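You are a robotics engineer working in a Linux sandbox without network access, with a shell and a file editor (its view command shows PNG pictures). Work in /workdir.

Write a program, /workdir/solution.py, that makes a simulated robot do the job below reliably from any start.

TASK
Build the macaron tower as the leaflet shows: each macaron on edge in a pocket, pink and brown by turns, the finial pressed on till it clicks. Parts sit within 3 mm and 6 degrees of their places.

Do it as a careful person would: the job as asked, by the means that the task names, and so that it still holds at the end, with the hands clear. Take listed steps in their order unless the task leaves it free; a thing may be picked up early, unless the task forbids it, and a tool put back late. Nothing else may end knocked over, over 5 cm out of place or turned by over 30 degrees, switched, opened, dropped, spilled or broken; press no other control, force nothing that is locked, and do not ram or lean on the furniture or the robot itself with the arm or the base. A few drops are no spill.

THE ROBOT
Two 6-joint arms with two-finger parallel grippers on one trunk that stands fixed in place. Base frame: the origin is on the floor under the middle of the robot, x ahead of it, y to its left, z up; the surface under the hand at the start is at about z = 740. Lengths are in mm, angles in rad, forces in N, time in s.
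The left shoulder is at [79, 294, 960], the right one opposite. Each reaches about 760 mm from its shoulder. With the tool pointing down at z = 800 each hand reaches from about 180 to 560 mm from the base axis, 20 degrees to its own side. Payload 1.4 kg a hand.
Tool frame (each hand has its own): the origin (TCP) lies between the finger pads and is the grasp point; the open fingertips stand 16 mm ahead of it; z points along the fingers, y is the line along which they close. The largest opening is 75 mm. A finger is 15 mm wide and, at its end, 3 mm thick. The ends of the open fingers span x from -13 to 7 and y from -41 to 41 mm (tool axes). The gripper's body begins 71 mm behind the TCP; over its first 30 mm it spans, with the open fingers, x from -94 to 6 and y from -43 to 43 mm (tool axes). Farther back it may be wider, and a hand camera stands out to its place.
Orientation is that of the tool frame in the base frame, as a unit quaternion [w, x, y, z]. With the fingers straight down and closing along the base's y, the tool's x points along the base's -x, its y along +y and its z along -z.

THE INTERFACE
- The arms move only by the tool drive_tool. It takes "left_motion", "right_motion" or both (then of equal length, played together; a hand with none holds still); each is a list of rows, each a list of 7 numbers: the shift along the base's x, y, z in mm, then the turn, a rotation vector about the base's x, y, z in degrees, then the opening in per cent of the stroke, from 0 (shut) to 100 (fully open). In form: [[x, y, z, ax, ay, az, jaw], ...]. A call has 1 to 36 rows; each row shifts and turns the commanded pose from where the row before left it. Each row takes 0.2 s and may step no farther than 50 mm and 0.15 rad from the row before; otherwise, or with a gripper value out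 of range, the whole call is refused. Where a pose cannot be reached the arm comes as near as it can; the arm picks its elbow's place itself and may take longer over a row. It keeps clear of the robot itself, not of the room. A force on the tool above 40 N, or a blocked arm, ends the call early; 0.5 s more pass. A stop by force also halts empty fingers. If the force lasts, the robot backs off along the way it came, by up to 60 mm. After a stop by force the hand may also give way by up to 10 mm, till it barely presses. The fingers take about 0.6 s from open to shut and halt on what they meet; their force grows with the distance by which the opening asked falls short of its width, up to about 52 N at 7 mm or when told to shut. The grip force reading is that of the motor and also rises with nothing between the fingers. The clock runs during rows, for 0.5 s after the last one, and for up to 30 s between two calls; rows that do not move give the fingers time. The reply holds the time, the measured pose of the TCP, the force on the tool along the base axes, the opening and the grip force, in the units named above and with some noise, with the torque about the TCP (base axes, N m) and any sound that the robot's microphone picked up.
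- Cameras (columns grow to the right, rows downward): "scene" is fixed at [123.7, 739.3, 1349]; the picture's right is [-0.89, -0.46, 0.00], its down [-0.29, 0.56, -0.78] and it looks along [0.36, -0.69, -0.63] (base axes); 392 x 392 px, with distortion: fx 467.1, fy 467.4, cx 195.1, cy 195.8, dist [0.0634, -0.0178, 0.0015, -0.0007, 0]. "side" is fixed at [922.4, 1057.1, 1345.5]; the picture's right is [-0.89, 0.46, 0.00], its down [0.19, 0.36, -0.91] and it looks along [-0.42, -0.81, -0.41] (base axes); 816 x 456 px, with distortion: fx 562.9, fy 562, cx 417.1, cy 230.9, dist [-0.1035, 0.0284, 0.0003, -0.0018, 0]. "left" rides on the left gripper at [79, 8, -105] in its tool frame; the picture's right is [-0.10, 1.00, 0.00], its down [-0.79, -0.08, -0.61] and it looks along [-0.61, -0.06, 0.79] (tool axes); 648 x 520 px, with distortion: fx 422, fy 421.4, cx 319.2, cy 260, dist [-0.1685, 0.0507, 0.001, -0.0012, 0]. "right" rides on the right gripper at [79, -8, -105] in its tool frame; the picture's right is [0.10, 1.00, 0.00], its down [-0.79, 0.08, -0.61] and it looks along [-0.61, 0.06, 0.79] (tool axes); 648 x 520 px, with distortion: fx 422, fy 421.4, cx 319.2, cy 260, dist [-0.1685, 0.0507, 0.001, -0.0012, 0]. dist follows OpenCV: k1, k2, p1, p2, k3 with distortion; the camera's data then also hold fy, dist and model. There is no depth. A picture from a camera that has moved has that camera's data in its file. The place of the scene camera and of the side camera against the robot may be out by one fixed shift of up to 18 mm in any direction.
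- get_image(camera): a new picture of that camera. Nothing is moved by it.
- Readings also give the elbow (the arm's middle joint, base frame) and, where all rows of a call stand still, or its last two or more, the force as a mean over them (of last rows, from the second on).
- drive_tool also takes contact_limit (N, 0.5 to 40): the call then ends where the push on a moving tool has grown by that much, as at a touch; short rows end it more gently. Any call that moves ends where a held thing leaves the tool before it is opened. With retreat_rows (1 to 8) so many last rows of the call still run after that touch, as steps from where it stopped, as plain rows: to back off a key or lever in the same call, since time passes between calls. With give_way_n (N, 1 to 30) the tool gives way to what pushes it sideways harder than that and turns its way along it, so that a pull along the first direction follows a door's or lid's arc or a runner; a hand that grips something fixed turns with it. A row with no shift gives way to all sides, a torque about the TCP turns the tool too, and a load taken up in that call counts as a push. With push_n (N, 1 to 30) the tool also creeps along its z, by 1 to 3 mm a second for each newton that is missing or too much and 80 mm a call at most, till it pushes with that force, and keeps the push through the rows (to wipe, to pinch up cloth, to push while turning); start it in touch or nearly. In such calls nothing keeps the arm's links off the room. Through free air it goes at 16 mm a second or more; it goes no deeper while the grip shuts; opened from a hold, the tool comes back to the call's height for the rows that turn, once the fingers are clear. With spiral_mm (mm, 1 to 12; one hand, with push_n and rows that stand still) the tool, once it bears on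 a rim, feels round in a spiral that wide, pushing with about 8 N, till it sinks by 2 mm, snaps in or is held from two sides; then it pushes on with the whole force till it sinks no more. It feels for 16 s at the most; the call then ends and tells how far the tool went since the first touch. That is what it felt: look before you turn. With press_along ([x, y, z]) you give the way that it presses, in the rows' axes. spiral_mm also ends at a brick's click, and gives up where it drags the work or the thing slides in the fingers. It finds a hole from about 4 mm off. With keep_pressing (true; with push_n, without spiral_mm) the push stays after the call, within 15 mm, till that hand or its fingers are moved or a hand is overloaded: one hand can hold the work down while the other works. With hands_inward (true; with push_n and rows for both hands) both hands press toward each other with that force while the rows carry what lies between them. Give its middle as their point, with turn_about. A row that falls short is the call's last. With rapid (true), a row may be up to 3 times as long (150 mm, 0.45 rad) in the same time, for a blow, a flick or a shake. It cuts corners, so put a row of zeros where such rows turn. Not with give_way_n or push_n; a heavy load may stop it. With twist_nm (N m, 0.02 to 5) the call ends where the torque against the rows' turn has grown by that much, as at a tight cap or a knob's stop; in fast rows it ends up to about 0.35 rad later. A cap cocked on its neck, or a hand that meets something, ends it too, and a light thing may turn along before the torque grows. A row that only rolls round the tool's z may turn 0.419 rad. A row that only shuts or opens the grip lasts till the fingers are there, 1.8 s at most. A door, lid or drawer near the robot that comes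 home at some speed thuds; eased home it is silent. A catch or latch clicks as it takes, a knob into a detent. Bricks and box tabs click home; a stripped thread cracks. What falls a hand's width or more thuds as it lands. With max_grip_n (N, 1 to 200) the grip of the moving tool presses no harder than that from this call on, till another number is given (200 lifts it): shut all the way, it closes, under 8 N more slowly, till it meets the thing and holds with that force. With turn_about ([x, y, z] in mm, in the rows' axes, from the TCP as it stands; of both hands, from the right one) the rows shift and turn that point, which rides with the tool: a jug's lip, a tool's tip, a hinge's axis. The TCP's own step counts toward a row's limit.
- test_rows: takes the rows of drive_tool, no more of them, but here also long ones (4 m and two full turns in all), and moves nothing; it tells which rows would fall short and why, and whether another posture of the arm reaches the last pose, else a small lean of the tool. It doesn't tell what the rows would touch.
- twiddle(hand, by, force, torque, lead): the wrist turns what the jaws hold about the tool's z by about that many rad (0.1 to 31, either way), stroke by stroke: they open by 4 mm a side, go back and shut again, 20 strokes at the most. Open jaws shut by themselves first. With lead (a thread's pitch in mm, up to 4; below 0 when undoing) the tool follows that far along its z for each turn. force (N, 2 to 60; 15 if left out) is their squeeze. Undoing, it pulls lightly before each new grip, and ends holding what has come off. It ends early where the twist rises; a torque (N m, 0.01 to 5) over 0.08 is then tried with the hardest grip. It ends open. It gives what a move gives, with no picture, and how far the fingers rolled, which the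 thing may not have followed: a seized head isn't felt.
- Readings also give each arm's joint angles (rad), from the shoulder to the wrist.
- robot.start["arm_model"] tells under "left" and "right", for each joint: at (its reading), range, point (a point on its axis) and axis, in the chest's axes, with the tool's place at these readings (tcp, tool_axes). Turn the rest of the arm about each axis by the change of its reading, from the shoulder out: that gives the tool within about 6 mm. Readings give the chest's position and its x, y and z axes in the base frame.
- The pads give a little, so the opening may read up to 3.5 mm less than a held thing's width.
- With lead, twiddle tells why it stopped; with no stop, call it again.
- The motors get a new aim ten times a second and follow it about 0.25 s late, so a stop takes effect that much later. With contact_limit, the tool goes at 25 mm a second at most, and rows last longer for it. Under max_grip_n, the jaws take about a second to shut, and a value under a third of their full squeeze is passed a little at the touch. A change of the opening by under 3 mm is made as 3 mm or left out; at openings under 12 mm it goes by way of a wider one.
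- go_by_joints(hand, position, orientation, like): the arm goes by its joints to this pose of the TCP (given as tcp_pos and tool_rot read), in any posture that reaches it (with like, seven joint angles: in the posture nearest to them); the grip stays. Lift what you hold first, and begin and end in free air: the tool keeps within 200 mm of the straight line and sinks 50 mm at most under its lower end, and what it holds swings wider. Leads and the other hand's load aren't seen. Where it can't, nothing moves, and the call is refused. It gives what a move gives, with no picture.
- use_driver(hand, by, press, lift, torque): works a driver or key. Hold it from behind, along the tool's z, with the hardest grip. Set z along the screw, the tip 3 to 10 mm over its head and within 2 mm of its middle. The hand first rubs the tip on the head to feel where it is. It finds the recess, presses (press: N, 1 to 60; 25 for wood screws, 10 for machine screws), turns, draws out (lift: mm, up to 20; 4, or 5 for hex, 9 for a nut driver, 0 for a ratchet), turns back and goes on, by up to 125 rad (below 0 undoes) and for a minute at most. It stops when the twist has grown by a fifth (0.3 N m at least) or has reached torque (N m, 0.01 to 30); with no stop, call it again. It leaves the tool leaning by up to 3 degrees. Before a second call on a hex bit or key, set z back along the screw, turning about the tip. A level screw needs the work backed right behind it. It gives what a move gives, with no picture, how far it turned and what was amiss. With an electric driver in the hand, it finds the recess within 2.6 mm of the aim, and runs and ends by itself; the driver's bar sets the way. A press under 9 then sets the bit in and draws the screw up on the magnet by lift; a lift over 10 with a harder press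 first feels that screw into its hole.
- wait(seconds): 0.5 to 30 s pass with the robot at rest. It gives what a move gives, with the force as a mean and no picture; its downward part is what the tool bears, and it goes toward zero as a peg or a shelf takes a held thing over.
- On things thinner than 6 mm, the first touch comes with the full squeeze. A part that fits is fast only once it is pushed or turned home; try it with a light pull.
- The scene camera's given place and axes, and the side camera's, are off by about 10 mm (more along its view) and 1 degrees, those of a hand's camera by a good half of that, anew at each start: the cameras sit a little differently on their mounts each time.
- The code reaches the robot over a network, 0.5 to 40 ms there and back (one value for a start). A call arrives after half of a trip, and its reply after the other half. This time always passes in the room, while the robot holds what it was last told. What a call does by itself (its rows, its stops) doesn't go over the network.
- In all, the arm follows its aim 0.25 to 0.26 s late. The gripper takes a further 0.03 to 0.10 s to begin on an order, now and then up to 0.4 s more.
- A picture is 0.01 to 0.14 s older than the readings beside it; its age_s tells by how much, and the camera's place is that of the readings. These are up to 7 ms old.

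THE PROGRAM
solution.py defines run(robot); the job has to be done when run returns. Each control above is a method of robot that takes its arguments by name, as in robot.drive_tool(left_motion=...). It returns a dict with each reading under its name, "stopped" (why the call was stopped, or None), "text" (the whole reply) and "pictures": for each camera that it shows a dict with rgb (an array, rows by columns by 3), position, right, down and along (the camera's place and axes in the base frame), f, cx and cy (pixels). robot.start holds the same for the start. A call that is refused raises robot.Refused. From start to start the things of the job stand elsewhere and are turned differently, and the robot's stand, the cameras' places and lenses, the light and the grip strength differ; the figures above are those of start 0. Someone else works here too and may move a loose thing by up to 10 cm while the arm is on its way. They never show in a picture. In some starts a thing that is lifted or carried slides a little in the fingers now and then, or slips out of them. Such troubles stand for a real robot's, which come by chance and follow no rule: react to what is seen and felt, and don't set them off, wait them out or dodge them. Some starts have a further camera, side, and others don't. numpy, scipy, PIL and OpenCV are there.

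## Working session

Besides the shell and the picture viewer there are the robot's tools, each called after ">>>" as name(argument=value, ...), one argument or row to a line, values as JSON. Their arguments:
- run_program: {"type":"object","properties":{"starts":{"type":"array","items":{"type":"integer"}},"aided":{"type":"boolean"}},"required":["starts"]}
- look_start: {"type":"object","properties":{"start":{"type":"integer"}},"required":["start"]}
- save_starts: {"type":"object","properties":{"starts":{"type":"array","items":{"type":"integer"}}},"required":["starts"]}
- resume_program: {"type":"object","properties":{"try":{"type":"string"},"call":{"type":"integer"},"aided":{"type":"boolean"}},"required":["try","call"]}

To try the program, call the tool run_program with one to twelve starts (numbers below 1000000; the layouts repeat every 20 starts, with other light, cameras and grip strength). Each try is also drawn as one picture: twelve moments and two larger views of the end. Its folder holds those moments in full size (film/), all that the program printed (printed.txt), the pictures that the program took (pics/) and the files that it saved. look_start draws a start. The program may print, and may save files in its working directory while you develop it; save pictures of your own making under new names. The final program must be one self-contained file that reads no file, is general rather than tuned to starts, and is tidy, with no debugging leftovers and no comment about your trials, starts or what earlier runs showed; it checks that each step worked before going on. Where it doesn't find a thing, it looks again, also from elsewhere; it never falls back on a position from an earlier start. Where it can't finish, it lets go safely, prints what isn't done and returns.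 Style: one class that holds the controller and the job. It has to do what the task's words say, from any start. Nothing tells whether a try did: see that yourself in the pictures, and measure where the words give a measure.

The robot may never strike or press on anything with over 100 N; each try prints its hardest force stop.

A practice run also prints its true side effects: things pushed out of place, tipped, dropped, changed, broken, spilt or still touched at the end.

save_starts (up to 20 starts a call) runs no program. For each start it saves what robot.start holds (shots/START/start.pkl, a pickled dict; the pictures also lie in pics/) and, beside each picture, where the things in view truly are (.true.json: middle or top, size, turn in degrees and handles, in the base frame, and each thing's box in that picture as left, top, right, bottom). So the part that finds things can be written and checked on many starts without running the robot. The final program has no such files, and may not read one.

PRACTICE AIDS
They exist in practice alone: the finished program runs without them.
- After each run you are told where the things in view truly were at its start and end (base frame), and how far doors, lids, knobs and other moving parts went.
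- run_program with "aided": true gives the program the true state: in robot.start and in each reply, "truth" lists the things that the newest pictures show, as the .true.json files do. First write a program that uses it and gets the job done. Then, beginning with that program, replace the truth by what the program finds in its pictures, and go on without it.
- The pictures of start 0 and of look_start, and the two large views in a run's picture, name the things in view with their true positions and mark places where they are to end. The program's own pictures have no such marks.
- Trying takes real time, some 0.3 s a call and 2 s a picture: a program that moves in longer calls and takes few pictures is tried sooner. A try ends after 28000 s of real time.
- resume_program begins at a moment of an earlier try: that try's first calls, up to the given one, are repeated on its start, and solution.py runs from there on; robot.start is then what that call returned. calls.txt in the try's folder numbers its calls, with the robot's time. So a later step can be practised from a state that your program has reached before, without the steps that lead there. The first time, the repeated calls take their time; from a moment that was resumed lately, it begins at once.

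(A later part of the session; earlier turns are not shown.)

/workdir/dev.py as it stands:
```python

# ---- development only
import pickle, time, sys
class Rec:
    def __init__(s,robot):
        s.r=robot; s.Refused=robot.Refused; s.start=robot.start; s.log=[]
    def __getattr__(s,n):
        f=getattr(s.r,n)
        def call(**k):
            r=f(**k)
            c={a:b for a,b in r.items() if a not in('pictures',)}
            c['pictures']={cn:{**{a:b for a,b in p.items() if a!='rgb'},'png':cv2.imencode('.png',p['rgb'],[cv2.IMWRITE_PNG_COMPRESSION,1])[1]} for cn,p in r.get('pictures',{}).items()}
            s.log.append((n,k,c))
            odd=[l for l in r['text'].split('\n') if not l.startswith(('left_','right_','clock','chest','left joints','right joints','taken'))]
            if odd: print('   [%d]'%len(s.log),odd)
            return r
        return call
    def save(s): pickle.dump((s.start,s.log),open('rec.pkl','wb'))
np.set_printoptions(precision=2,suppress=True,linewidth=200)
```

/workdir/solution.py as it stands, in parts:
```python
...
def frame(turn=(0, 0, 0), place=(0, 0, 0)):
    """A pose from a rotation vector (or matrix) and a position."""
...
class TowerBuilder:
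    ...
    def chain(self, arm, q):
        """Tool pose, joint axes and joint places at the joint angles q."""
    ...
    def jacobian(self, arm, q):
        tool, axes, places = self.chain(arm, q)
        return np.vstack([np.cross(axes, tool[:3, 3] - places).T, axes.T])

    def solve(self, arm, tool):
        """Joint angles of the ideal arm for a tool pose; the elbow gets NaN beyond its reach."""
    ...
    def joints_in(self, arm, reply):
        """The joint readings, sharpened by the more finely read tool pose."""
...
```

>>> run_program(
  starts=[11,18,5],
  aided=true,
)

```text
start 11: the program ran to its end; ended at 266 s after 252 calls; force stops 0; side effects: none; picture: runs/005_start11/film.png
truly, at the start (base frame, mm): large tier middle [352.0, 9.0, 785.0], turned -98.0 degrees; pink macaron middle [205.0, 182.0, 765.0], turned -95.0 degrees; brown macaron middle [260.0, 178.0, 765.0], turned -95.0 degrees; pink macaron middle [210.0, 248.0, 765.0], turned -95.0 degrees; brown macaron middle [266.0, 243.0, 765.0], turned -95.0 degrees; pink macaron middle [215.0, 314.0, 765.0], turned -95.0 degrees; brown macaron middle [271.0, 309.0, 765.0], turned -95.0 degrees; pink macaron middle [221.0, 380.0, 765.0], turned -95.0 degrees; brown macaron middle [277.0, 375.0, 765.0], turned -95.0 degrees; medium tier middle [449.0, 291.0, 774.0], turned -155.0 degrees; green macaron middle [284.0, -311.0, 765.0], turned -82.0 degrees; green macaron middle [275.0, -245.0, 765.0], turned -82.0 degrees; green macaron middle [266.0, -180.0, 765.0], turned -82.0 degrees; green macaron middle [228.0, -318.0, 765.0], turned -82.0 degrees; green macaron middle [219.0, -253.0, 765.0], turned -82.0 degrees; green macaron middle [211.0, -187.0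, 765.0], turned -82.0 degrees
truly, at the end (base frame, mm): large tier middle [352.0, 9.0, 785.0], turned -98.0 degrees; pink macaron middle [205.0, 182.0, 765.0], turned -95.0 degrees; brown macaron middle [260.0, 178.0, 765.0], turned -95.0 degrees; pink macaron middle [210.0, 248.0, 765.0], turned -95.0 degrees; brown macaron middle [266.0, 243.0, 765.0], turned -95.0 degrees; pink macaron middle [215.0, 314.0, 765.0], turned -95.0 degrees; brown macaron middle [271.0, 309.0, 765.0], turned -95.0 degrees; pink macaron middle [221.0, 380.0, 765.0], turned -95.0 degrees; brown macaron middle [277.0, 375.0, 765.0], turned -95.0 degrees; medium tier middle [449.0, 291.0, 774.0], turned -155.0 degrees; green macaron middle [284.0, -311.0, 765.0], turned -82.0 degrees; green macaron middle [275.0, -245.0, 765.0], turned -82.0 degrees; green macaron middle [266.0, -180.0, 765.0], turned -82.0 degrees; green macaron middle [228.0, -318.0, 765.0], turned -82.0 degrees; green macaron middle [219.0, -253.0, 765.0], turned -82.0 degrees; green macaron middle [211.0, -187.0, 765.0], turned -82.0 degrees
6  0.27] [-0.08 -1.18  0.36] 4 [  0.02  -8.07  -0.77 -10.14  -6.04 -10.54   3.45  -0.71   8.23   3.09  12.18   9.5 ]
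left [-1.07  0.02 -1.67] [-0.72 -0.11 -0.04] 4 [ -1.01  -8.05   1.95 -10.22  -8.01 -10.54   1.29   1.91   3.62   4.23   9.15  10.25]
left [-0.37  1.   -1.79] [-0.34  1.11  0.26] 4 [  0.15  -7.31   2.29 -11.19  -8.01 -11.94   0.29  -1.16   7.79   3.9   11.54   9.71]
right [-0.51 -2.05  1.29] [ 0.3  -0.59 -0.29] 4 [-0.73 -2.55 -3.66 -6.03 -4.92 -6.4   0.61  3.28  0.87  6.    9.56  9.  ]
right [ 0.78  0.51 -1.41] [-0.73 -1.61 -1.4 ] 4 [ -1.11  -1.38   0.6   -6.43 -10.34 -10.03  -0.49   4.27  -1.58   4.58  10.03   5.11]
right [0.13 0.22 0.31] [0.13 0.22 0.31] 0 [ -1.91  -1.38   0.28  -6.43 -12.36 -10.03  -0.49   3.74  -1.58   4.05  10.03   6.43]
right [-0.48  0.11  0.04] [-1.22  0.56 -0.81] 4 [  1.75  -5.85   1.87 -12.95  -6.49 -10.03   2.2    2.19   6.7    3.38   8.47  12.66]
right [ 0.45 -1.5   0.09] [-0.08  0.18 -0.18] 3 [  1.57  -4.63   1.84 -10.68  -6.49  -6.26   0.7    1.43   2.59   4.09  10.1    9.84]
right [-0.54  0.45  0.86] [-0.84 -0.71  0.14] 4 [ -0.18  -3.87   0.6  -10.68 -10.68  -6.26   2.43   1.86   1.07   4.33  11.21  13.95]
right [ 0.79 -0.52 -0.05] [0.73 0.44 0.26] 4 [ -2.81  -2.43  -0.52 -10.26 -10.09  -9.13   2.43   2.19  -4.02   7.66   9.67  10.53]
right [ 0.64 -0.19 -0.7 ] [-2.91 -1.14 -1.62] 4 [  0.02  -7.83   8.27 -11.78  -8.04  -7.6    0.8    2.22   4.18   4.17   7.18   6.28]
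right [ 0.28 -0.63 -0.41] [-0.42 -0.49 -0.33] 4 [ -0.81  -5.9    1.79 -10.32  -6.57 -11.1    0.35   3.89   3.48   5.34   7.79   6.01]
right [ 0.3  -0.2   0.99] [-1.14 -1.94 -0.39] 4 [ -3.3   -5.2    3.87 -10.32  -6.56 -11.1   -0.48  -1.38   0.27   6.07   8.56   5.63]
right [-1.65  0.41 -0.26] [0.05 0.23 0.08] 3 [ -2.82  -4.97   2.42  -9.53  -9.64 -11.69  -0.79  -1.16   0.86   6.14   8.56   6.88]
right [-1.04 -0.04 -0.63] [-0.44 -0.65 -1.28] 4 [ -1.24  -4.17   3.05  -9.5   -9.62 -10.73   0.67   0.61  -0.13   8.22   8.95   7.45]
right [ 1.4   1.25 -0.13] [ 1.09 -0.71  0.24] 4 [ -0.47  -4.17  -2.96  -7.04  -8.24 -10.73   0.74   3.44  -0.13  10.63  10.12   8.5 ]
right [ 0.02 -0.54  0.25] [-0.07 -0.34 -0.12] 1 [ -1.01 -10.27  -2.96 -15.37  -8.51 -10.73  -0.09   3.44   8.96  10.63  10.12   7.16]
right [-2.5  -2.2  -0.49] [0.44 0.64 0.13] 4 [ -0.27  -5.5    0.55  -9.8  -12.   -13.34  -0.44   1.8    5.92   4.29  10.12   4.59]
right [ 1.04 -0.92 -0.55] [ 0.1   0.01 -0.02] 2 [ -2.18  -5.5    2.99  -9.8  -12.   -13.34  -2.64   2.5    5.92   1.5   11.15   6.66]

start 18: the program ran to its end; ended at 265 s after 254 calls; force stops 0; side effects: none; picture: runs/005_start18/film.png
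truly, at the start (base frame, mm): large tier middle [313.0, 45.0, 785.0], turned 91.0 degrees; pink macaron middle [225.0, 217.0, 765.0], turned -92.0 degrees; brown macaron middle [281.0, 215.0, 765.0], turned -92.0 degrees; pink macaron middle [228.0, 283.0, 765.0], turned -92.0 degrees; brown macaron middle [284.0, 281.0, 765.0], turned -92.0 degrees; pink macaron middle [230.0, 349.0, 765.0], turned -92.0 degrees; brown macaron middle [286.0, 347.0, 765.0], turned -92.0 degrees; pink macaron middle [233.0, 415.0, 765.0], turned -92.0 degrees; brown macaron middle [289.0, 413.0, 765.0], turned -92.0 degrees; medium tier middle [430.0, 313.0, 774.0], turned 88.0 degrees; green macaron middle [300.0, -319.0, 765.0], turned -80.0 degrees; green macaron middle [289.0, -254.0, 765.0], turned -80.0 degrees; green macaron middle [278.0, -189.0, 765.0], turned -80.0 degrees; green macaron middle [245.0, -329.0, 765.0], turned -80.0 degrees; green macaron middle [234.0, -264.0, 765.0], turned -80.0 degrees; green macaron middle [222.0, -199.0, 765.0], turned -80.0 degrees
truly, at the end (base frame, mm): large tier middle [313.0, 45.0, 785.0], turned 91.0 degrees; pink macaron middle [225.0, 217.0, 765.0], turned -92.0 degrees; brown macaron middle [281.0, 215.0, 765.0], turned -92.0 degrees; pink macaron middle [228.0, 283.0, 765.0], turned -92.0 degrees; brown macaron middle [284.0, 281.0, 765.0], turned -92.0 degrees; pink macaron middle [230.0, 349.0, 765.0], turned -92.0 degrees; brown macaron middle [286.0, 347.0, 765.0], turned -92.0 degrees; pink macaron middle [233.0, 415.0, 765.0], turned -92.0 degrees; brown macaron middle [289.0, 413.0, 765.0], turned -92.0 degrees; medium tier middle [430.0, 313.0, 774.0], turned 88.0 degrees; green macaron middle [300.0, -319.0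, 765.0], turned -80.0 degrees; green macaron middle [289.0, -254.0, 765.0], turned -80.0 degrees; green macaron middle [278.0, -189.0, 765.0], turned -80.0 degrees; green macaron middle [245.0, -329.0, 765.0], turned -80.0 degrees; green macaron middle [234.0, -264.0, 765.0], turned -80.0 degrees; green macaron middle [222.0, -199.0, 765.0], turned -80.0 degrees
  1.38  5.1  10.29 10.8 ]
left [-0.16 -1.5  -0.6 ] [ 0.17 -0.11  0.65] 4 [-0.29 -4.17 -5.85 -6.78 -9.81 -9.8   0.81  2.33  0.87  7.65 10.96 13.14]
left [ 0.34  0.06 -0.57] [ 0.64  0.71 -0.17] 4 [ -1.26  -3.81  -5.19  -8.76  -8.87 -10.12  -0.77   2.73  -1.35   8.82   9.54   9.65]
left [ 0.2  -0.33 -0.57] [-0.18  0.1   0.07] 2 [ -1.26  -2.74  -6.78  -6.52  -8.87 -10.12  -0.39   3.91  -1.27   9.42   9.76  11.54]
right [ 1.3  -1.48  0.81] [-0.4  -0.49  0.5 ] 4 [ -2.19  -4.78  -0.14  -8.35  -7.93 -10.29  -0.51   2.76   6.63   4.79   9.89   8.78]
right [0.23 0.45 0.52] [-0.75 -0.47 -0.2 ] 4 [-1.94 -4.51 -1.48 -5.78 -6.55 -8.95 -2.58  2.9   1.06  7.6   9.26 12.1 ]
right [-0.22  0.3  -0.52] [0.61 1.02 1.23] 4 [-1.87 -4.56 -6.49 -6.01 -8.49 -8.95 -2.25  2.23  0.56  8.92  9.26 12.3 ]
right [-0.2   0.58  0.16] [ 0.21  0.15 -0.08] 4 [-1.3  -4.11 -5.53 -9.36 -9.48 -8.35 -0.84  4.16 -0.37  8.17  9.26  9.6 ]
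right [-0.61 -1.9  -0.79] [-0.59 -0.98 -0.47] 4 [ -1.3   -4.64  -0.24 -12.47  -9.48 -12.98   0.01   1.48   5.63   8.28  13.25   6.53]
right [0.4  1.48 0.56] [-0.19 -0.2  -0.53] 4 [ -2.21  -6.5   -0.65 -10.4  -10.7  -12.98  -1.55   0.6    4.75   3.7   10.37   9.75]
right [ 1.53 -1.02  0.23] [ 0.54 -0.53  0.42] 4 [ -1.84  -6.5   -2.45 -10.9  -10.37 -12.24  -3.44   2.86   1.95   6.15  10.17   4.64]
right [ 0.01 -0.39 -0.11] [ 0.48 -0.19  0.33] 4 [ -5.29  -3.32 -12.09  -5.53  -8.39 -12.24  -3.44   6.7   -3.82  15.12   9.78   5.91]
right [-1.78  0.96 -1.93] [0.16 0.13 0.02] 2 [ -5.29  -7.03  -6.41 -11.18  -8.39 -12.24  -0.12   3.89   2.19   8.59   8.76   5.86]
right [-0.4  -1.14 -0.26] [-1.   -0.76 -1.08] 4 [ -1.45  -6.04  -4.53 -11.74  -8.39 -12.24  -0.82   5.3    6.53   8.39   9.07   5.28]
right [ 1.23 -0.51  1.83] [ 1.35 -0.08  1.41] 4 [ -2.9   -6.05  -4.45  -3.53  -9.91 -12.24  -3.22   5.3    0.22  10.6    9.3    5.49]
right [-0.6   0.67 -0.71] [-0.26  0.   -0.06] 3 [ -2.9   -6.92  -3.98  -5.17  -8.03 -12.24   0.23   3.71   4.03   8.88   7.62   4.75]
right [0.24 0.31 0.84] [1.16 1.06 1.42] 4 [ -0.73  -6.81  -5.14  -3.21  -6.53 -12.24  -0.53   2.95  -0.67   9.54  10.38  10.71]
right [ 0.34 -0.32 -0.99] [0.22 0.55 0.83] 4 [ -1.98  -7.68  -7.04  -5.14 -10.05  -9.71  -2.33   3.07   2.17   9.49  10.38   7.89]
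right [-0.39  0.55 -0.53] [-1.67 -0.97 -1.27] 4 [ -1.8   -5.17  -0.39  -9.25 -13.19  -9.5   -1.64   2.29   2.5    5.38   7.87   5.36]
right [-1.14 -0.34  0.04] [-0.8  -0.97 -0.33] 4 [ -1.08  -3.94   4.85  -8.12 -11.2   -9.5   -1.48  -1.73   0.68   3.37   9.22   9.28]

start 5: the program ran to its end; ended at 262 s after 257 calls; force stops 0; side effects: none; picture: runs/005_start5/film.png
truly, at the start (base frame, mm): large tier middle [399.0, -82.0, 785.0], turned 0.0 degrees; pink macaron middle [246.0, 92.0, 765.0], turned -91.0 degrees; brown macaron middle [302.0, 91.0, 765.0], turned -91.0 degrees; pink macaron middle [247.0, 158.0, 765.0], turned -91.0 degrees; brown macaron middle [303.0, 157.0, 765.0], turned -91.0 degrees; pink macaron middle [247.0, 224.0, 765.0], turned -91.0 degrees; brown macaron middle [303.0, 223.0, 765.0], turned -91.0 degrees; pink macaron middle [248.0, 290.0, 765.0], turned -91.0 degrees; brown macaron middle [304.0, 289.0, 765.0], turned -91.0 degrees; medium tier middle [460.0, 201.0, 774.0], turned 6.0 degrees; green macaron middle [340.0, -454.0, 765.0], turned -92.0 degrees; green macaron middle [342.0, -388.0, 765.0], turned -92.0 degrees; green macaron middle [345.0, -322.0, 765.0], turned -92.0 degrees; green macaron middle [284.0, -452.0, 765.0], turned -92.0 degrees; green macaron middle [286.0, -386.0, 765.0], turned -92.0 degrees; green macaron middle [289.0, -320.0, 765.0], turned -92.0 degrees
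truly, at the end (base frame, mm): large tier middle [399.0, -82.0, 785.0], turned 0.0 degrees; pink macaron middle [246.0, 92.0, 765.0], turned -91.0 degrees; brown macaron middle [302.0, 91.0, 765.0], turned -91.0 degrees; pink macaron middle [247.0, 158.0, 765.0], turned -91.0 degrees; brown macaron middle [303.0, 157.0, 765.0], turned -91.0 degrees; pink macaron middle [247.0, 224.0, 765.0], turned -91.0 degrees; brown macaron middle [303.0, 223.0, 765.0], turned -91.0 degrees; pink macaron middle [248.0, 290.0, 765.0], turned -91.0 degrees; brown macaron middle [304.0, 289.0, 765.0], turned -91.0 degrees; medium tier middle [460.0, 201.0, 774.0], turned 6.0 degrees; green macaron middle [340.0, -454.0, 765.0], turned -92.0 degrees; green macaron middle [342.0, -388.0, 765.0], turned -92.0 degrees; green macaron middle [345.0, -322.0, 765.0], turned -92.0 degrees; green macaron middle [284.0, -452.0, 765.0], turned -92.0 degrees; green macaron middle [286.0, -386.0, 765.0], turned -92.0 degrees; green macaron middle [289.0, -320.0, 765.0], turned -92.0 degrees
6  0.32] [ 0.86 -0.66 -0.43] 4 [ -1.57  -1.15  -7.6   -4.79 -11.61 -10.77  -1.32  10.97  -9.71   8.84   9.13   7.9 ]
left [ 0.67 -0.21  0.29] [-0.36  0.51 -1.92] 4 [ -3.15   2.4   -5.92  -3.18 -11.33 -11.26  -2.32  10.2  -11.32  10.05  11.25   6.86]
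left [-0.99 -0.43  0.04] [-0.21 -0.21  0.24] 3 [ -2.04  -2.26  -5.92  -6.13  -9.23 -11.3   -0.88  10.2   -3.54  10.05   8.05   5.49]
right [-1.17 -2.18  0.42] [-0.41  0.76  0.29] 4 [ -2.62 -13.4    5.16 -14.61  -7.49 -14.26  -0.28   1.67  12.31   5.84   6.21   9.05]
right [1.61 0.92 2.68] [0.5  0.49 2.04] 4 [ -2.62 -13.08   1.03  -5.02  -7.49 -14.26   1.18   2.9   -0.33   5.87  11.75   8.22]
right [-0.96  0.94 -2.58] [0.97 0.39 0.2 ] 4 [  0.33  -6.7    0.8  -11.04  -4.82 -14.26   0.73   1.18   6.36   4.9   10.91  13.81]
right [1.14 1.18 0.7 ] [ 0.49 -0.44 -0.14] 4 [ -1.46  -3.03  -4.59  -5.76  -9.95 -11.25  -0.24   5.02  -0.64   9.87   9.1   10.68]
right [-0.02 -0.3  -0.26] [-0.04 -0.11  0.02] 3 [ -0.74  -4.79  -0.33  -8.12  -8.08 -11.33   0.56   2.75   5.69   6.69  10.2    7.03]
right [ 0.71  0.8  -0.42] [ 0.09  0.18 -0.37] 4 [ -0.74  -3.88   4.74  -9.31  -8.64 -10.82   2.49   2.57   0.45   4.25  10.46  11.17]
right [0.88 1.54 1.33] [-0.42 -0.55 -0.87] 4 [ -0.33  -1.59 -12.51  -3.11  -8.13 -10.82   1.05   8.06   0.45  14.68  10.46  10.3 ]
right [1.71 1.16 1.79] [-2.49 -0.61 -3.46] 4 [  0.29  -5.18  -5.51 -11.81 -10.18 -10.82  -1.04   5.66   3.34   8.89   8.73   9.88]
right [ 0.12  0.6  -0.  ] [1.7  1.59 0.59] 4 [  1.25  -5.18  -9.25  -9.3   -9.68 -11.07   2.04   6.12   0.06   7.86   8.73  15.82]
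right [0.27 0.44 0.32] [-0.09 -0.04  0.31] 1 [  1.25  -4.6   -9.22  -8.27  -7.91 -10.22   3.56   5.55  -2.12   8.35   8.69  12.15]
right [-0.4   0.02 -0.84] [-0.87 -0.36 -0.96] 4 [ -1.49  -5.02  -6.14  -8.23  -8.28 -10.22   3.56   7.03   7.19   8.57   8.69  12.57]
right [ 2.16 -1.14  2.63] [ 0.5   0.7  -0.36] 4 [ -1.61  -6.67  -4.77  -4.8   -8.68 -10.22   1.88   5.29   0.18   9.33   9.64  12.59]
right [ 0.63 -0.45 -0.93] [2.36 1.23 2.47] 4 [ -2.12  -4.28  -3.82  -5.67  -7.42 -10.72   1.78   5.58   0.15   6.64   9.24  11.1 ]
right [ 1.23 -0.7  -0.61] [-0.43  0.5  -0.31] 4 [ -0.51  -3.69  -1.98  -7.4   -7.24 -10.72   2.68   4.29   2.7    6.78   8.23  12.14]
right [ 0.16  2.06 -0.5 ] [-0.18 -0.01  0.21] 4 [  1.31  -3.22  -4.87  -6.86  -9.49 -10.56   2.5    7.05   2.26   5.53   7.98   9.07]
right [ 0.8  -0.9   3.37] [-1.   -0.2  -1.08] 4 [ -2.32  -1.01 -14.32  -6.86 -11.94 -10.25  -0.14   7.09  -4.74  14.49   9.28   6.81]
```

```bash
cd /workdir
cat > an3.py <<'E'
import pickle,sys
from solution import *
start,log=pickle.load(open(sys.argv[1],'rb'))
class R: pass
R.start=start
b=TowerBuilder(R);np.set_printoptions(precision=1,suppress=True,linewidth=220)
cmd={h:b.chain(a,a.q)[0] for h,a in b.arms.items()};last={h:a.q for h,a in b.arms.items()};lc=dict(last)
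for i,(n,k,r) in enumerate(log):
    if n!='drive_tool': continue
    h='left' if 'left_motion' in k else 'right';a=b.arms[h]
    for row in k[h+'_motion']:
        c=cmd[h].copy();c[:3,3]+=row[:3];c[:3,:3]=frame(np.radians(row[3:6]))[:3,:3]@c[:3,:3];cmd[h]=c
    qc=b.solve(a,cmd[h]);q=b.joints_in(a,r)
    tau=b.jacobian(a,q).T@np.r_[np.array(r[h+'_wrist_force'])/1000,r[h+'_torque']]
    if int(sys.argv[2])<=i<int(sys.argv[3]):
        f=lambda v,p='%6.1f':''.join(p%x for x in v)
        print('%3d %2d'%(i,len(k[h+'_motion'])),'dc',f(np.clip((qc-lc[h])*1e3,-99,99)),'|dq',f(np.clip((q-last[h])*1e3,-99,99)),'|u',f((qc-q)*1e3),'|tau',f(tau[:4],'%6.2f'))
    last[h]=q;lc[h]=qc
E
python3 an3.py runs/005_start5/rec.pkl 140 185
```

```text
141  7 dc  -99.0 -19.6 -84.5  36.2 -99.0  99.0 |dq  -99.0 -12.8 -84.6  25.2 -99.0  99.0 |u    1.6  -3.9  -2.7   8.4  -4.3  12.3 |tau   0.15  0.36 -0.67 -0.89
142  1 dc    3.8  16.0  -2.6   1.7  19.2   2.8 |dq    4.3   8.2  -7.2   6.4   4.4   1.9 |u    1.1   3.9   1.8   3.7  10.5  13.2 |tau  -0.24  0.45  1.88  1.52
143  1 dc   -0.4   0.7   1.3 -12.6 -17.0   1.7 |dq   -0.2   4.4  -3.0   0.2  -1.8   1.7 |u    0.9   0.2   6.1  -9.1  -4.6  13.3 |tau  -0.47  1.39  2.90  2.00
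144  1 dc   -0.2 -10.2   5.1  -3.3   7.7 -13.8 |dq   -0.6  -2.0   1.4  -1.5   0.2  -1.1 |u    1.3  -8.0   9.8 -10.8   2.9   0.5 |tau   0.03 -0.02 -1.20 -1.13
145  1 dc    0.4  -1.0   3.5  -1.8   0.2  14.2 |dq    1.1  -2.7   7.8  -1.2  -0.3   0.8 |u    0.6  -6.3   5.5 -11.5   3.4  14.0 |tau   0.61 -0.47 -2.25 -1.84
147  8 dc   99.0 -96.6  99.0 -99.0  99.0   5.4 |dq   99.0 -99.0  99.0 -99.0  99.0   9.9 |u   -0.0  -1.5  -5.4  -3.5   8.3   9.4 |tau   0.62 -0.31 -1.81 -1.34
148  1 dc   -0.4   7.9  -5.6  15.9 -15.7 -27.4 |dq   -1.6   1.5  -1.7   2.0  -1.3  -8.1 |u    1.2   4.9  -9.2  10.4  -6.1 -10.0 |tau  -0.05  0.03 -0.06 -0.08
149  1 dc   -0.1   2.6  -7.0   3.9  -1.0  25.0 |dq    1.5   1.8  -9.3   2.5   0.2   1.4 |u   -0.4   5.8  -7.0  11.7  -7.2  13.6 |tau  -0.57  0.79  2.42  1.60
150  1 dc    0.7   1.4  -0.5   2.1  -1.1   2.3 |dq    0.1  -0.1   0.2   0.1  -0.0   0.1 |u    0.1   7.3  -7.6  13.7  -8.3  15.9 |tau   0.11 -0.59 -0.14  0.23
151  1 dc   -0.6   1.7  -0.7   2.3  -1.1   2.2 |dq    1.4   4.8  -5.0   7.5   1.0   9.4 |u   -1.9   4.2  -3.4   8.5 -10.4   8.7 |tau  -1.19  0.53  2.26  1.59
153 10 dc  -99.0  99.0 -99.0  99.0 -99.0  99.0 |dq  -99.0  99.0 -99.0  99.0 -99.0  99.0 |u   -0.4   1.8   1.5   5.3  -7.3   5.5 |tau   0.23  0.92  2.55  1.94
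154  1 dc    1.2  -8.0   3.9 -15.6  19.0 -21.9 |dq    0.2  -2.3   2.3  -3.4   1.0  -5.1 |u    0.6  -4.0   3.2  -6.9  10.7 -11.4 |tau   0.17 -0.26 -1.45 -1.30
155  1 dc    0.7  -0.7   2.7  -0.8   1.3   9.2 |dq    0.7  -0.0  -0.1   0.4   1.9  -1.3 |u    0.6  -4.6   5.9  -8.1  10.1  -0.9 |tau   0.12  0.19  0.03 -0.11
156  1 dc   -0.7  -0.7   3.1  -1.2  -9.0  -1.3 |dq   -0.2  -0.5   3.1  -1.0  -1.8  -0.3 |u    0.1  -4.9   5.9  -8.3   2.9  -1.8 |tau   0.45 -0.51 -1.82 -1.50
158  8 dc   99.0 -99.0  99.0 -99.0  99.0  99.0 |dq   99.0 -99.0  99.0 -99.0  99.0  99.0 |u    1.4  -4.4   6.9 -14.4  11.8   9.8 |tau   0.60 -0.31 -2.17 -1.80
159  1 dc    0.6   7.5   0.9  -4.4   1.1   2.0 |dq    0.3   0.7   7.3  -9.0   1.0  -0.7 |u    1.6   2.5   0.5  -9.7  11.8  12.5 |tau  -0.11  0.04 -0.26 -0.22
160  1 dc    0.4  -3.5  -6.9  19.2 -10.0   2.8 |dq   -0.5   0.7  -5.0  -0.2  -0.9   0.4 |u    2.6  -1.7  -1.4   9.7   2.7  14.9 |tau   0.01  0.91  1.52  0.81
161  1 dc    0.8  -3.8  -0.7   2.4  10.5   2.5 |dq    0.9   0.6  -9.3   9.9   3.2   7.5 |u    2.5  -6.0   7.2   2.2   9.9   9.8 |tau  -0.34  0.96  1.58  0.88
162  1 dc   -1.7  -1.2   3.4 -19.6 -19.8 -25.6 |dq    0.3  -4.2  10.9  -8.7  -1.1  -5.1 |u    0.6  -3.1  -0.4  -8.8  -8.8 -10.6 |tau   0.02 -0.59 -2.11 -1.56
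164 10 dc  -63.1  99.0 -99.0  99.0  -7.1  69.0 |dq  -63.6  99.0 -99.0  99.0  -7.0  48.5 |u    1.0   8.8 -11.7  14.1  -8.8   9.9 |tau  -0.06  0.73  2.45  2.11
165  1 dc    3.2   4.3  -7.0   6.9   9.7 -10.2 |dq    3.5   8.8 -13.8  11.5   1.7  -1.3 |u    0.8   4.3  -4.9   9.5  -0.9   1.0 |tau  -0.21  1.02  2.42  1.86
166  1 dc   -2.0 -10.8  -1.9 -20.4 -10.2  -1.3 |dq   -0.2  -5.9   5.2 -10.5  -2.9   0.8 |u   -1.0  -0.6 -12.0  -0.5  -8.2  -1.1 |tau   0.22 -0.81 -2.58 -2.22
167  1 dc   -1.2   9.0  -6.3  19.3   9.3   0.8 |dq   -2.0   0.6  -2.4   1.9   2.3  -0.4 |u   -0.2   7.7 -15.8  16.9  -1.3   0.2 |tau  -0.36  0.87  1.43  0.90
168  1 dc    2.0   2.1  -3.8   4.8  -8.9  -0.4 |dq    0.8   1.5  -7.9   7.1  -2.1  -0.1 |u    1.0   8.4 -11.8  14.6  -8.0  -0.1 |tau  -0.43 -0.17  0.91  1.08
170 10 dc  -58.3 -99.0  99.0 -99.0 -99.0  99.0 |dq  -54.9 -99.0  99.0 -99.0 -99.0  99.0 |u   -2.4  -6.0   0.4  -9.9 -13.6   9.7 |tau  -0.25 -0.20 -1.66 -1.41
171  1 dc   -1.5  -3.1  -6.5  -4.8  -3.9 -10.2 |dq   -2.3  -1.3  -8.2  -1.0  -7.8  -0.4 |u   -1.6  -7.7   2.2 -13.7  -9.7  -0.1 |tau   0.21  0.78  0.19 -0.24
172  1 dc    1.3  -2.2   6.5  -4.6  22.4  -0.4 |dq   -0.5  -5.3   3.6  -4.6   4.8  -0.8 |u    0.2  -4.6   5.0 -13.7   8.0   0.3 |tau   0.35  0.68  0.86  0.47
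173  1 dc    1.5  14.9   3.2  -0.8 -20.8  -0.8 |dq    3.7   5.6   5.0  -3.3  -2.7   0.9 |u   -1.9   4.6   3.2 -11.2 -10.1  -1.4 |tau   0.06 -0.91 -0.46  0.16
174  1 dc   -2.7 -13.3 -16.2  28.0   9.4   0.9 |dq   -5.8  -3.6 -14.3  10.4  -1.5  -0.4 |u    1.1  -5.1   1.3   6.4   0.8  -0.1 |tau   0.18 -0.06 -1.54 -1.45
176  8 dc  -55.9  75.7 -99.0  99.0 -25.1  99.0 |dq  -55.7  65.0 -99.0  99.0 -14.3  99.0 |u    0.9   5.6  -5.7   7.4 -10.0  16.0 |tau   0.32  0.13  0.36  0.21
177  1 dc   -1.3  -5.4   4.5 -20.7   9.3   4.3 |dq   -3.6  -1.1   5.3  -5.1   0.4   2.6 |u    3.2   1.3  -6.4  -8.2  -1.1  17.6 |tau   0.33  0.55  0.70  0.35
178  1 dc    3.4   5.4  -4.7  19.7   0.4   2.8 |dq    6.4   0.3  -0.2   1.2   0.9   5.1 |u    0.2   6.4 -10.9  10.2  -1.6  15.3 |tau  -0.17  0.60  1.49  0.99
179  1 dc   -1.6   0.6  -4.2   1.6  -9.7 -27.8 |dq   -2.9   0.9  -6.1   1.0  -1.7  -1.3 |u    1.5   6.1  -9.0  10.9  -9.5 -11.1 |tau   0.00  0.50  2.01  1.55
180  1 dc    0.1  -5.6  13.2   1.1   9.0  13.5 |dq   -0.8  -0.6   5.5   5.3   0.7   0.3 |u    2.4   1.0  -1.3   6.7  -1.2   2.1 |tau  -0.11 -0.57 -0.73 -0.34
182  7 dc   21.9 -66.2  60.2 -99.0 -62.9  47.2 |dq   19.9 -60.8  61.9 -99.0 -57.0  38.8 |u    4.3  -4.4  -3.0  -7.8  -7.1  10.6 |tau  -0.72 -0.33 -1.58 -1.25
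183  1 dc    1.6  11.3  -9.3  17.2  18.4 -26.9 |dq    2.4   1.6  -3.2   0.8   2.6  -6.5 |u    3.5   5.3  -9.2   8.5   8.7  -9.9 |tau   0.18  0.71  2.52  1.90
```

```bash
cd /workdir; cat > an4.py <<'E'
import pickle,sys
from solution import *
np.set_printoptions(precision=2,suppress=True,linewidth=220)
def load(f):
    start,log=pickle.load(open(f,'rb'))
    class R: pass
    R.start=start
    b=TowerBuilder(R);D={'left':[],'right':[]}
    cmd={h:b.chain(a,a.q)[0] for h,a in b.arms.items()}
    for i,(n,k,r) in enumerate(log):
        if n!='drive_tool': continue
        h='left' if 'left_motion' in k else 'right';a=b.arms[h]
        for row in k[h+'_motion']:
            c=cmd[h].copy();c[:3,3]+=row[:3];c[:3,:3]=frame(np.radians(row[3:6]))[:3,:3]@c[:3,:3];cmd[h]=c
        qc=b.solve(a,cmd[h]);q=b.joints_in(a,r);J=b.jacobian(a,q);J[:3]/=1000
        D[h].append((qc,q,J,np.r_[r[h+'_wrist_force'],r[h+'_torque']],len(k[h+'_motion'])))
    return b,D
if __name__=='__main__':
  b,D=load(sys.argv[1])
  for h in D:
    d=D[h];U=np.array([x[0]-x[1] for x in d]);W=np.array([x[3] for x in d]);J=np.array([x[2] for x in d])
    tau=np.einsum('nij,ni->nj',J,W);A=np.c_[U,np.ones(len(U))]
    K=np.linalg.lstsq(A,tau,rcond=None)[0];print(h,'full\n',K.T,'res',(tau-A@K).std(0),'of',tau.std(0))
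    for name,M in(('trans',np.array([np.linalg.pinv(j[:3].T) for j in J])),('trans3',np.array([np.c_[np.linalg.pinv(j[:3,:3].T),np.zeros((3,3))] for j in J])),('fullF',np.array([np.linalg.pinv(j.T)[:3] for j in J]))):
        A=np.concatenate([M*U[:,None,:],M],2).reshape(-1,12);k=np.linalg.lstsq(A,W[:,:3].ravel(),rcond=None)[0];print(name,k,(W[:,:3].ravel()-A@k).std(),W[:,:3].std())
E
python3 an4.py runs/005_start5/rec.pkl
```

```text
left full
 [[-20.16 -56.01  -6.12   3.78  -5.57  -2.55  -0.01]
 [ 19.05  32.41  54.01  58.69  -6.29   9.19   0.42]
 [  5.12 225.09 177.08  99.14 -10.38  -1.76   0.53]
 [ -0.9  244.3  169.95  73.17  -7.61  -0.66   0.37]
 [-13.91   8.25   0.17  -1.34  -2.43   6.54  -0.05]
 [  3.89  17.31   0.39  -5.22   0.06  -3.32   0.01]] res [0.8  0.94 1.55 1.25 0.15 0.31] of [0.86 1.06 2.09 1.84 0.16 0.33]
trans [   1.61  -71.98  113.99  128.65   22.91 -115.35   -0.54    3.14   -4.81    4.49   -1.67    0.69] 4.4246652980080645 4.930558273551677
trans3 [  -2.89 -183.5    48.49    0.     -0.      0.      0.02    0.46    0.38    0.      0.      0.  ] 4.401304911514509 4.930558273551677
fullF [  21.17 -166.49   58.57  -51.55  -75.74    2.43   -0.92    0.47    0.45    0.11    0.43    0.85] 3.514972275198017 4.930558273551677
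right full
 [[-14.71  14.36   4.67  -3.41   2.21  -1.42   0.03]
 [-23.57  -3.28   4.44  27.62   6.34  12.65   0.12]
 [-38.89 204.86 126.56  77.23   6.18  13.03   0.34]
 [-22.34 199.35 117.45  52.67   0.86   3.46   0.26]
 [ -0.99  -7.07  -7.2   -1.1   -7.58   3.37  -0.01]
 [ 11.89   1.28   4.24   4.26  -2.12  -5.28  -0.  ]] res [0.4  0.61 1.27 0.86 0.12 0.15] of [0.4  0.66 1.61 1.22 0.14 0.16]
trans [-31.   -79.2  -36.84  51.25  -1.03   8.07   0.05   1.2   -1.34   1.63   0.29   0.66] 3.002287938529192 3.2361062978632784
trans3 [ -14.45 -107.66    2.36   -0.      0.      0.     -0.      0.18    0.27    0.      0.      0.  ] 2.971305602088819 3.2361062978632784
fullF [  -8.23 -192.42   51.45  -51.54  -47.5    -5.22    1.7     0.12    0.3     0.16   -0.18   -1.66] 2.453310267582309 3.2361062978632784
```

```bash
cd /workdir; ls; ls src runs; wc -l src/*
```

```text
an2.py
an3.py
an4.py
dev.py
e1.py
e2.py
e3.py
e3b.py
fit1.py
fit2.py
fit3.py
fit4.py
fit5.py
kin.py
lay.py
lib0.py
m.py
mont.py
pics
runs
shots
solution.py
src
start0
v
vis0.py
runs:
002_start1
003_start0
004_start14
005_start11
005_start18
005_start5

src:
00_head.py
10_const.py
20_arm.py
30_move.py
  70 src/00_head.py
   6 src/10_const.py
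  72 src/20_arm.py
  61 src/30_move.py
 209 total
```

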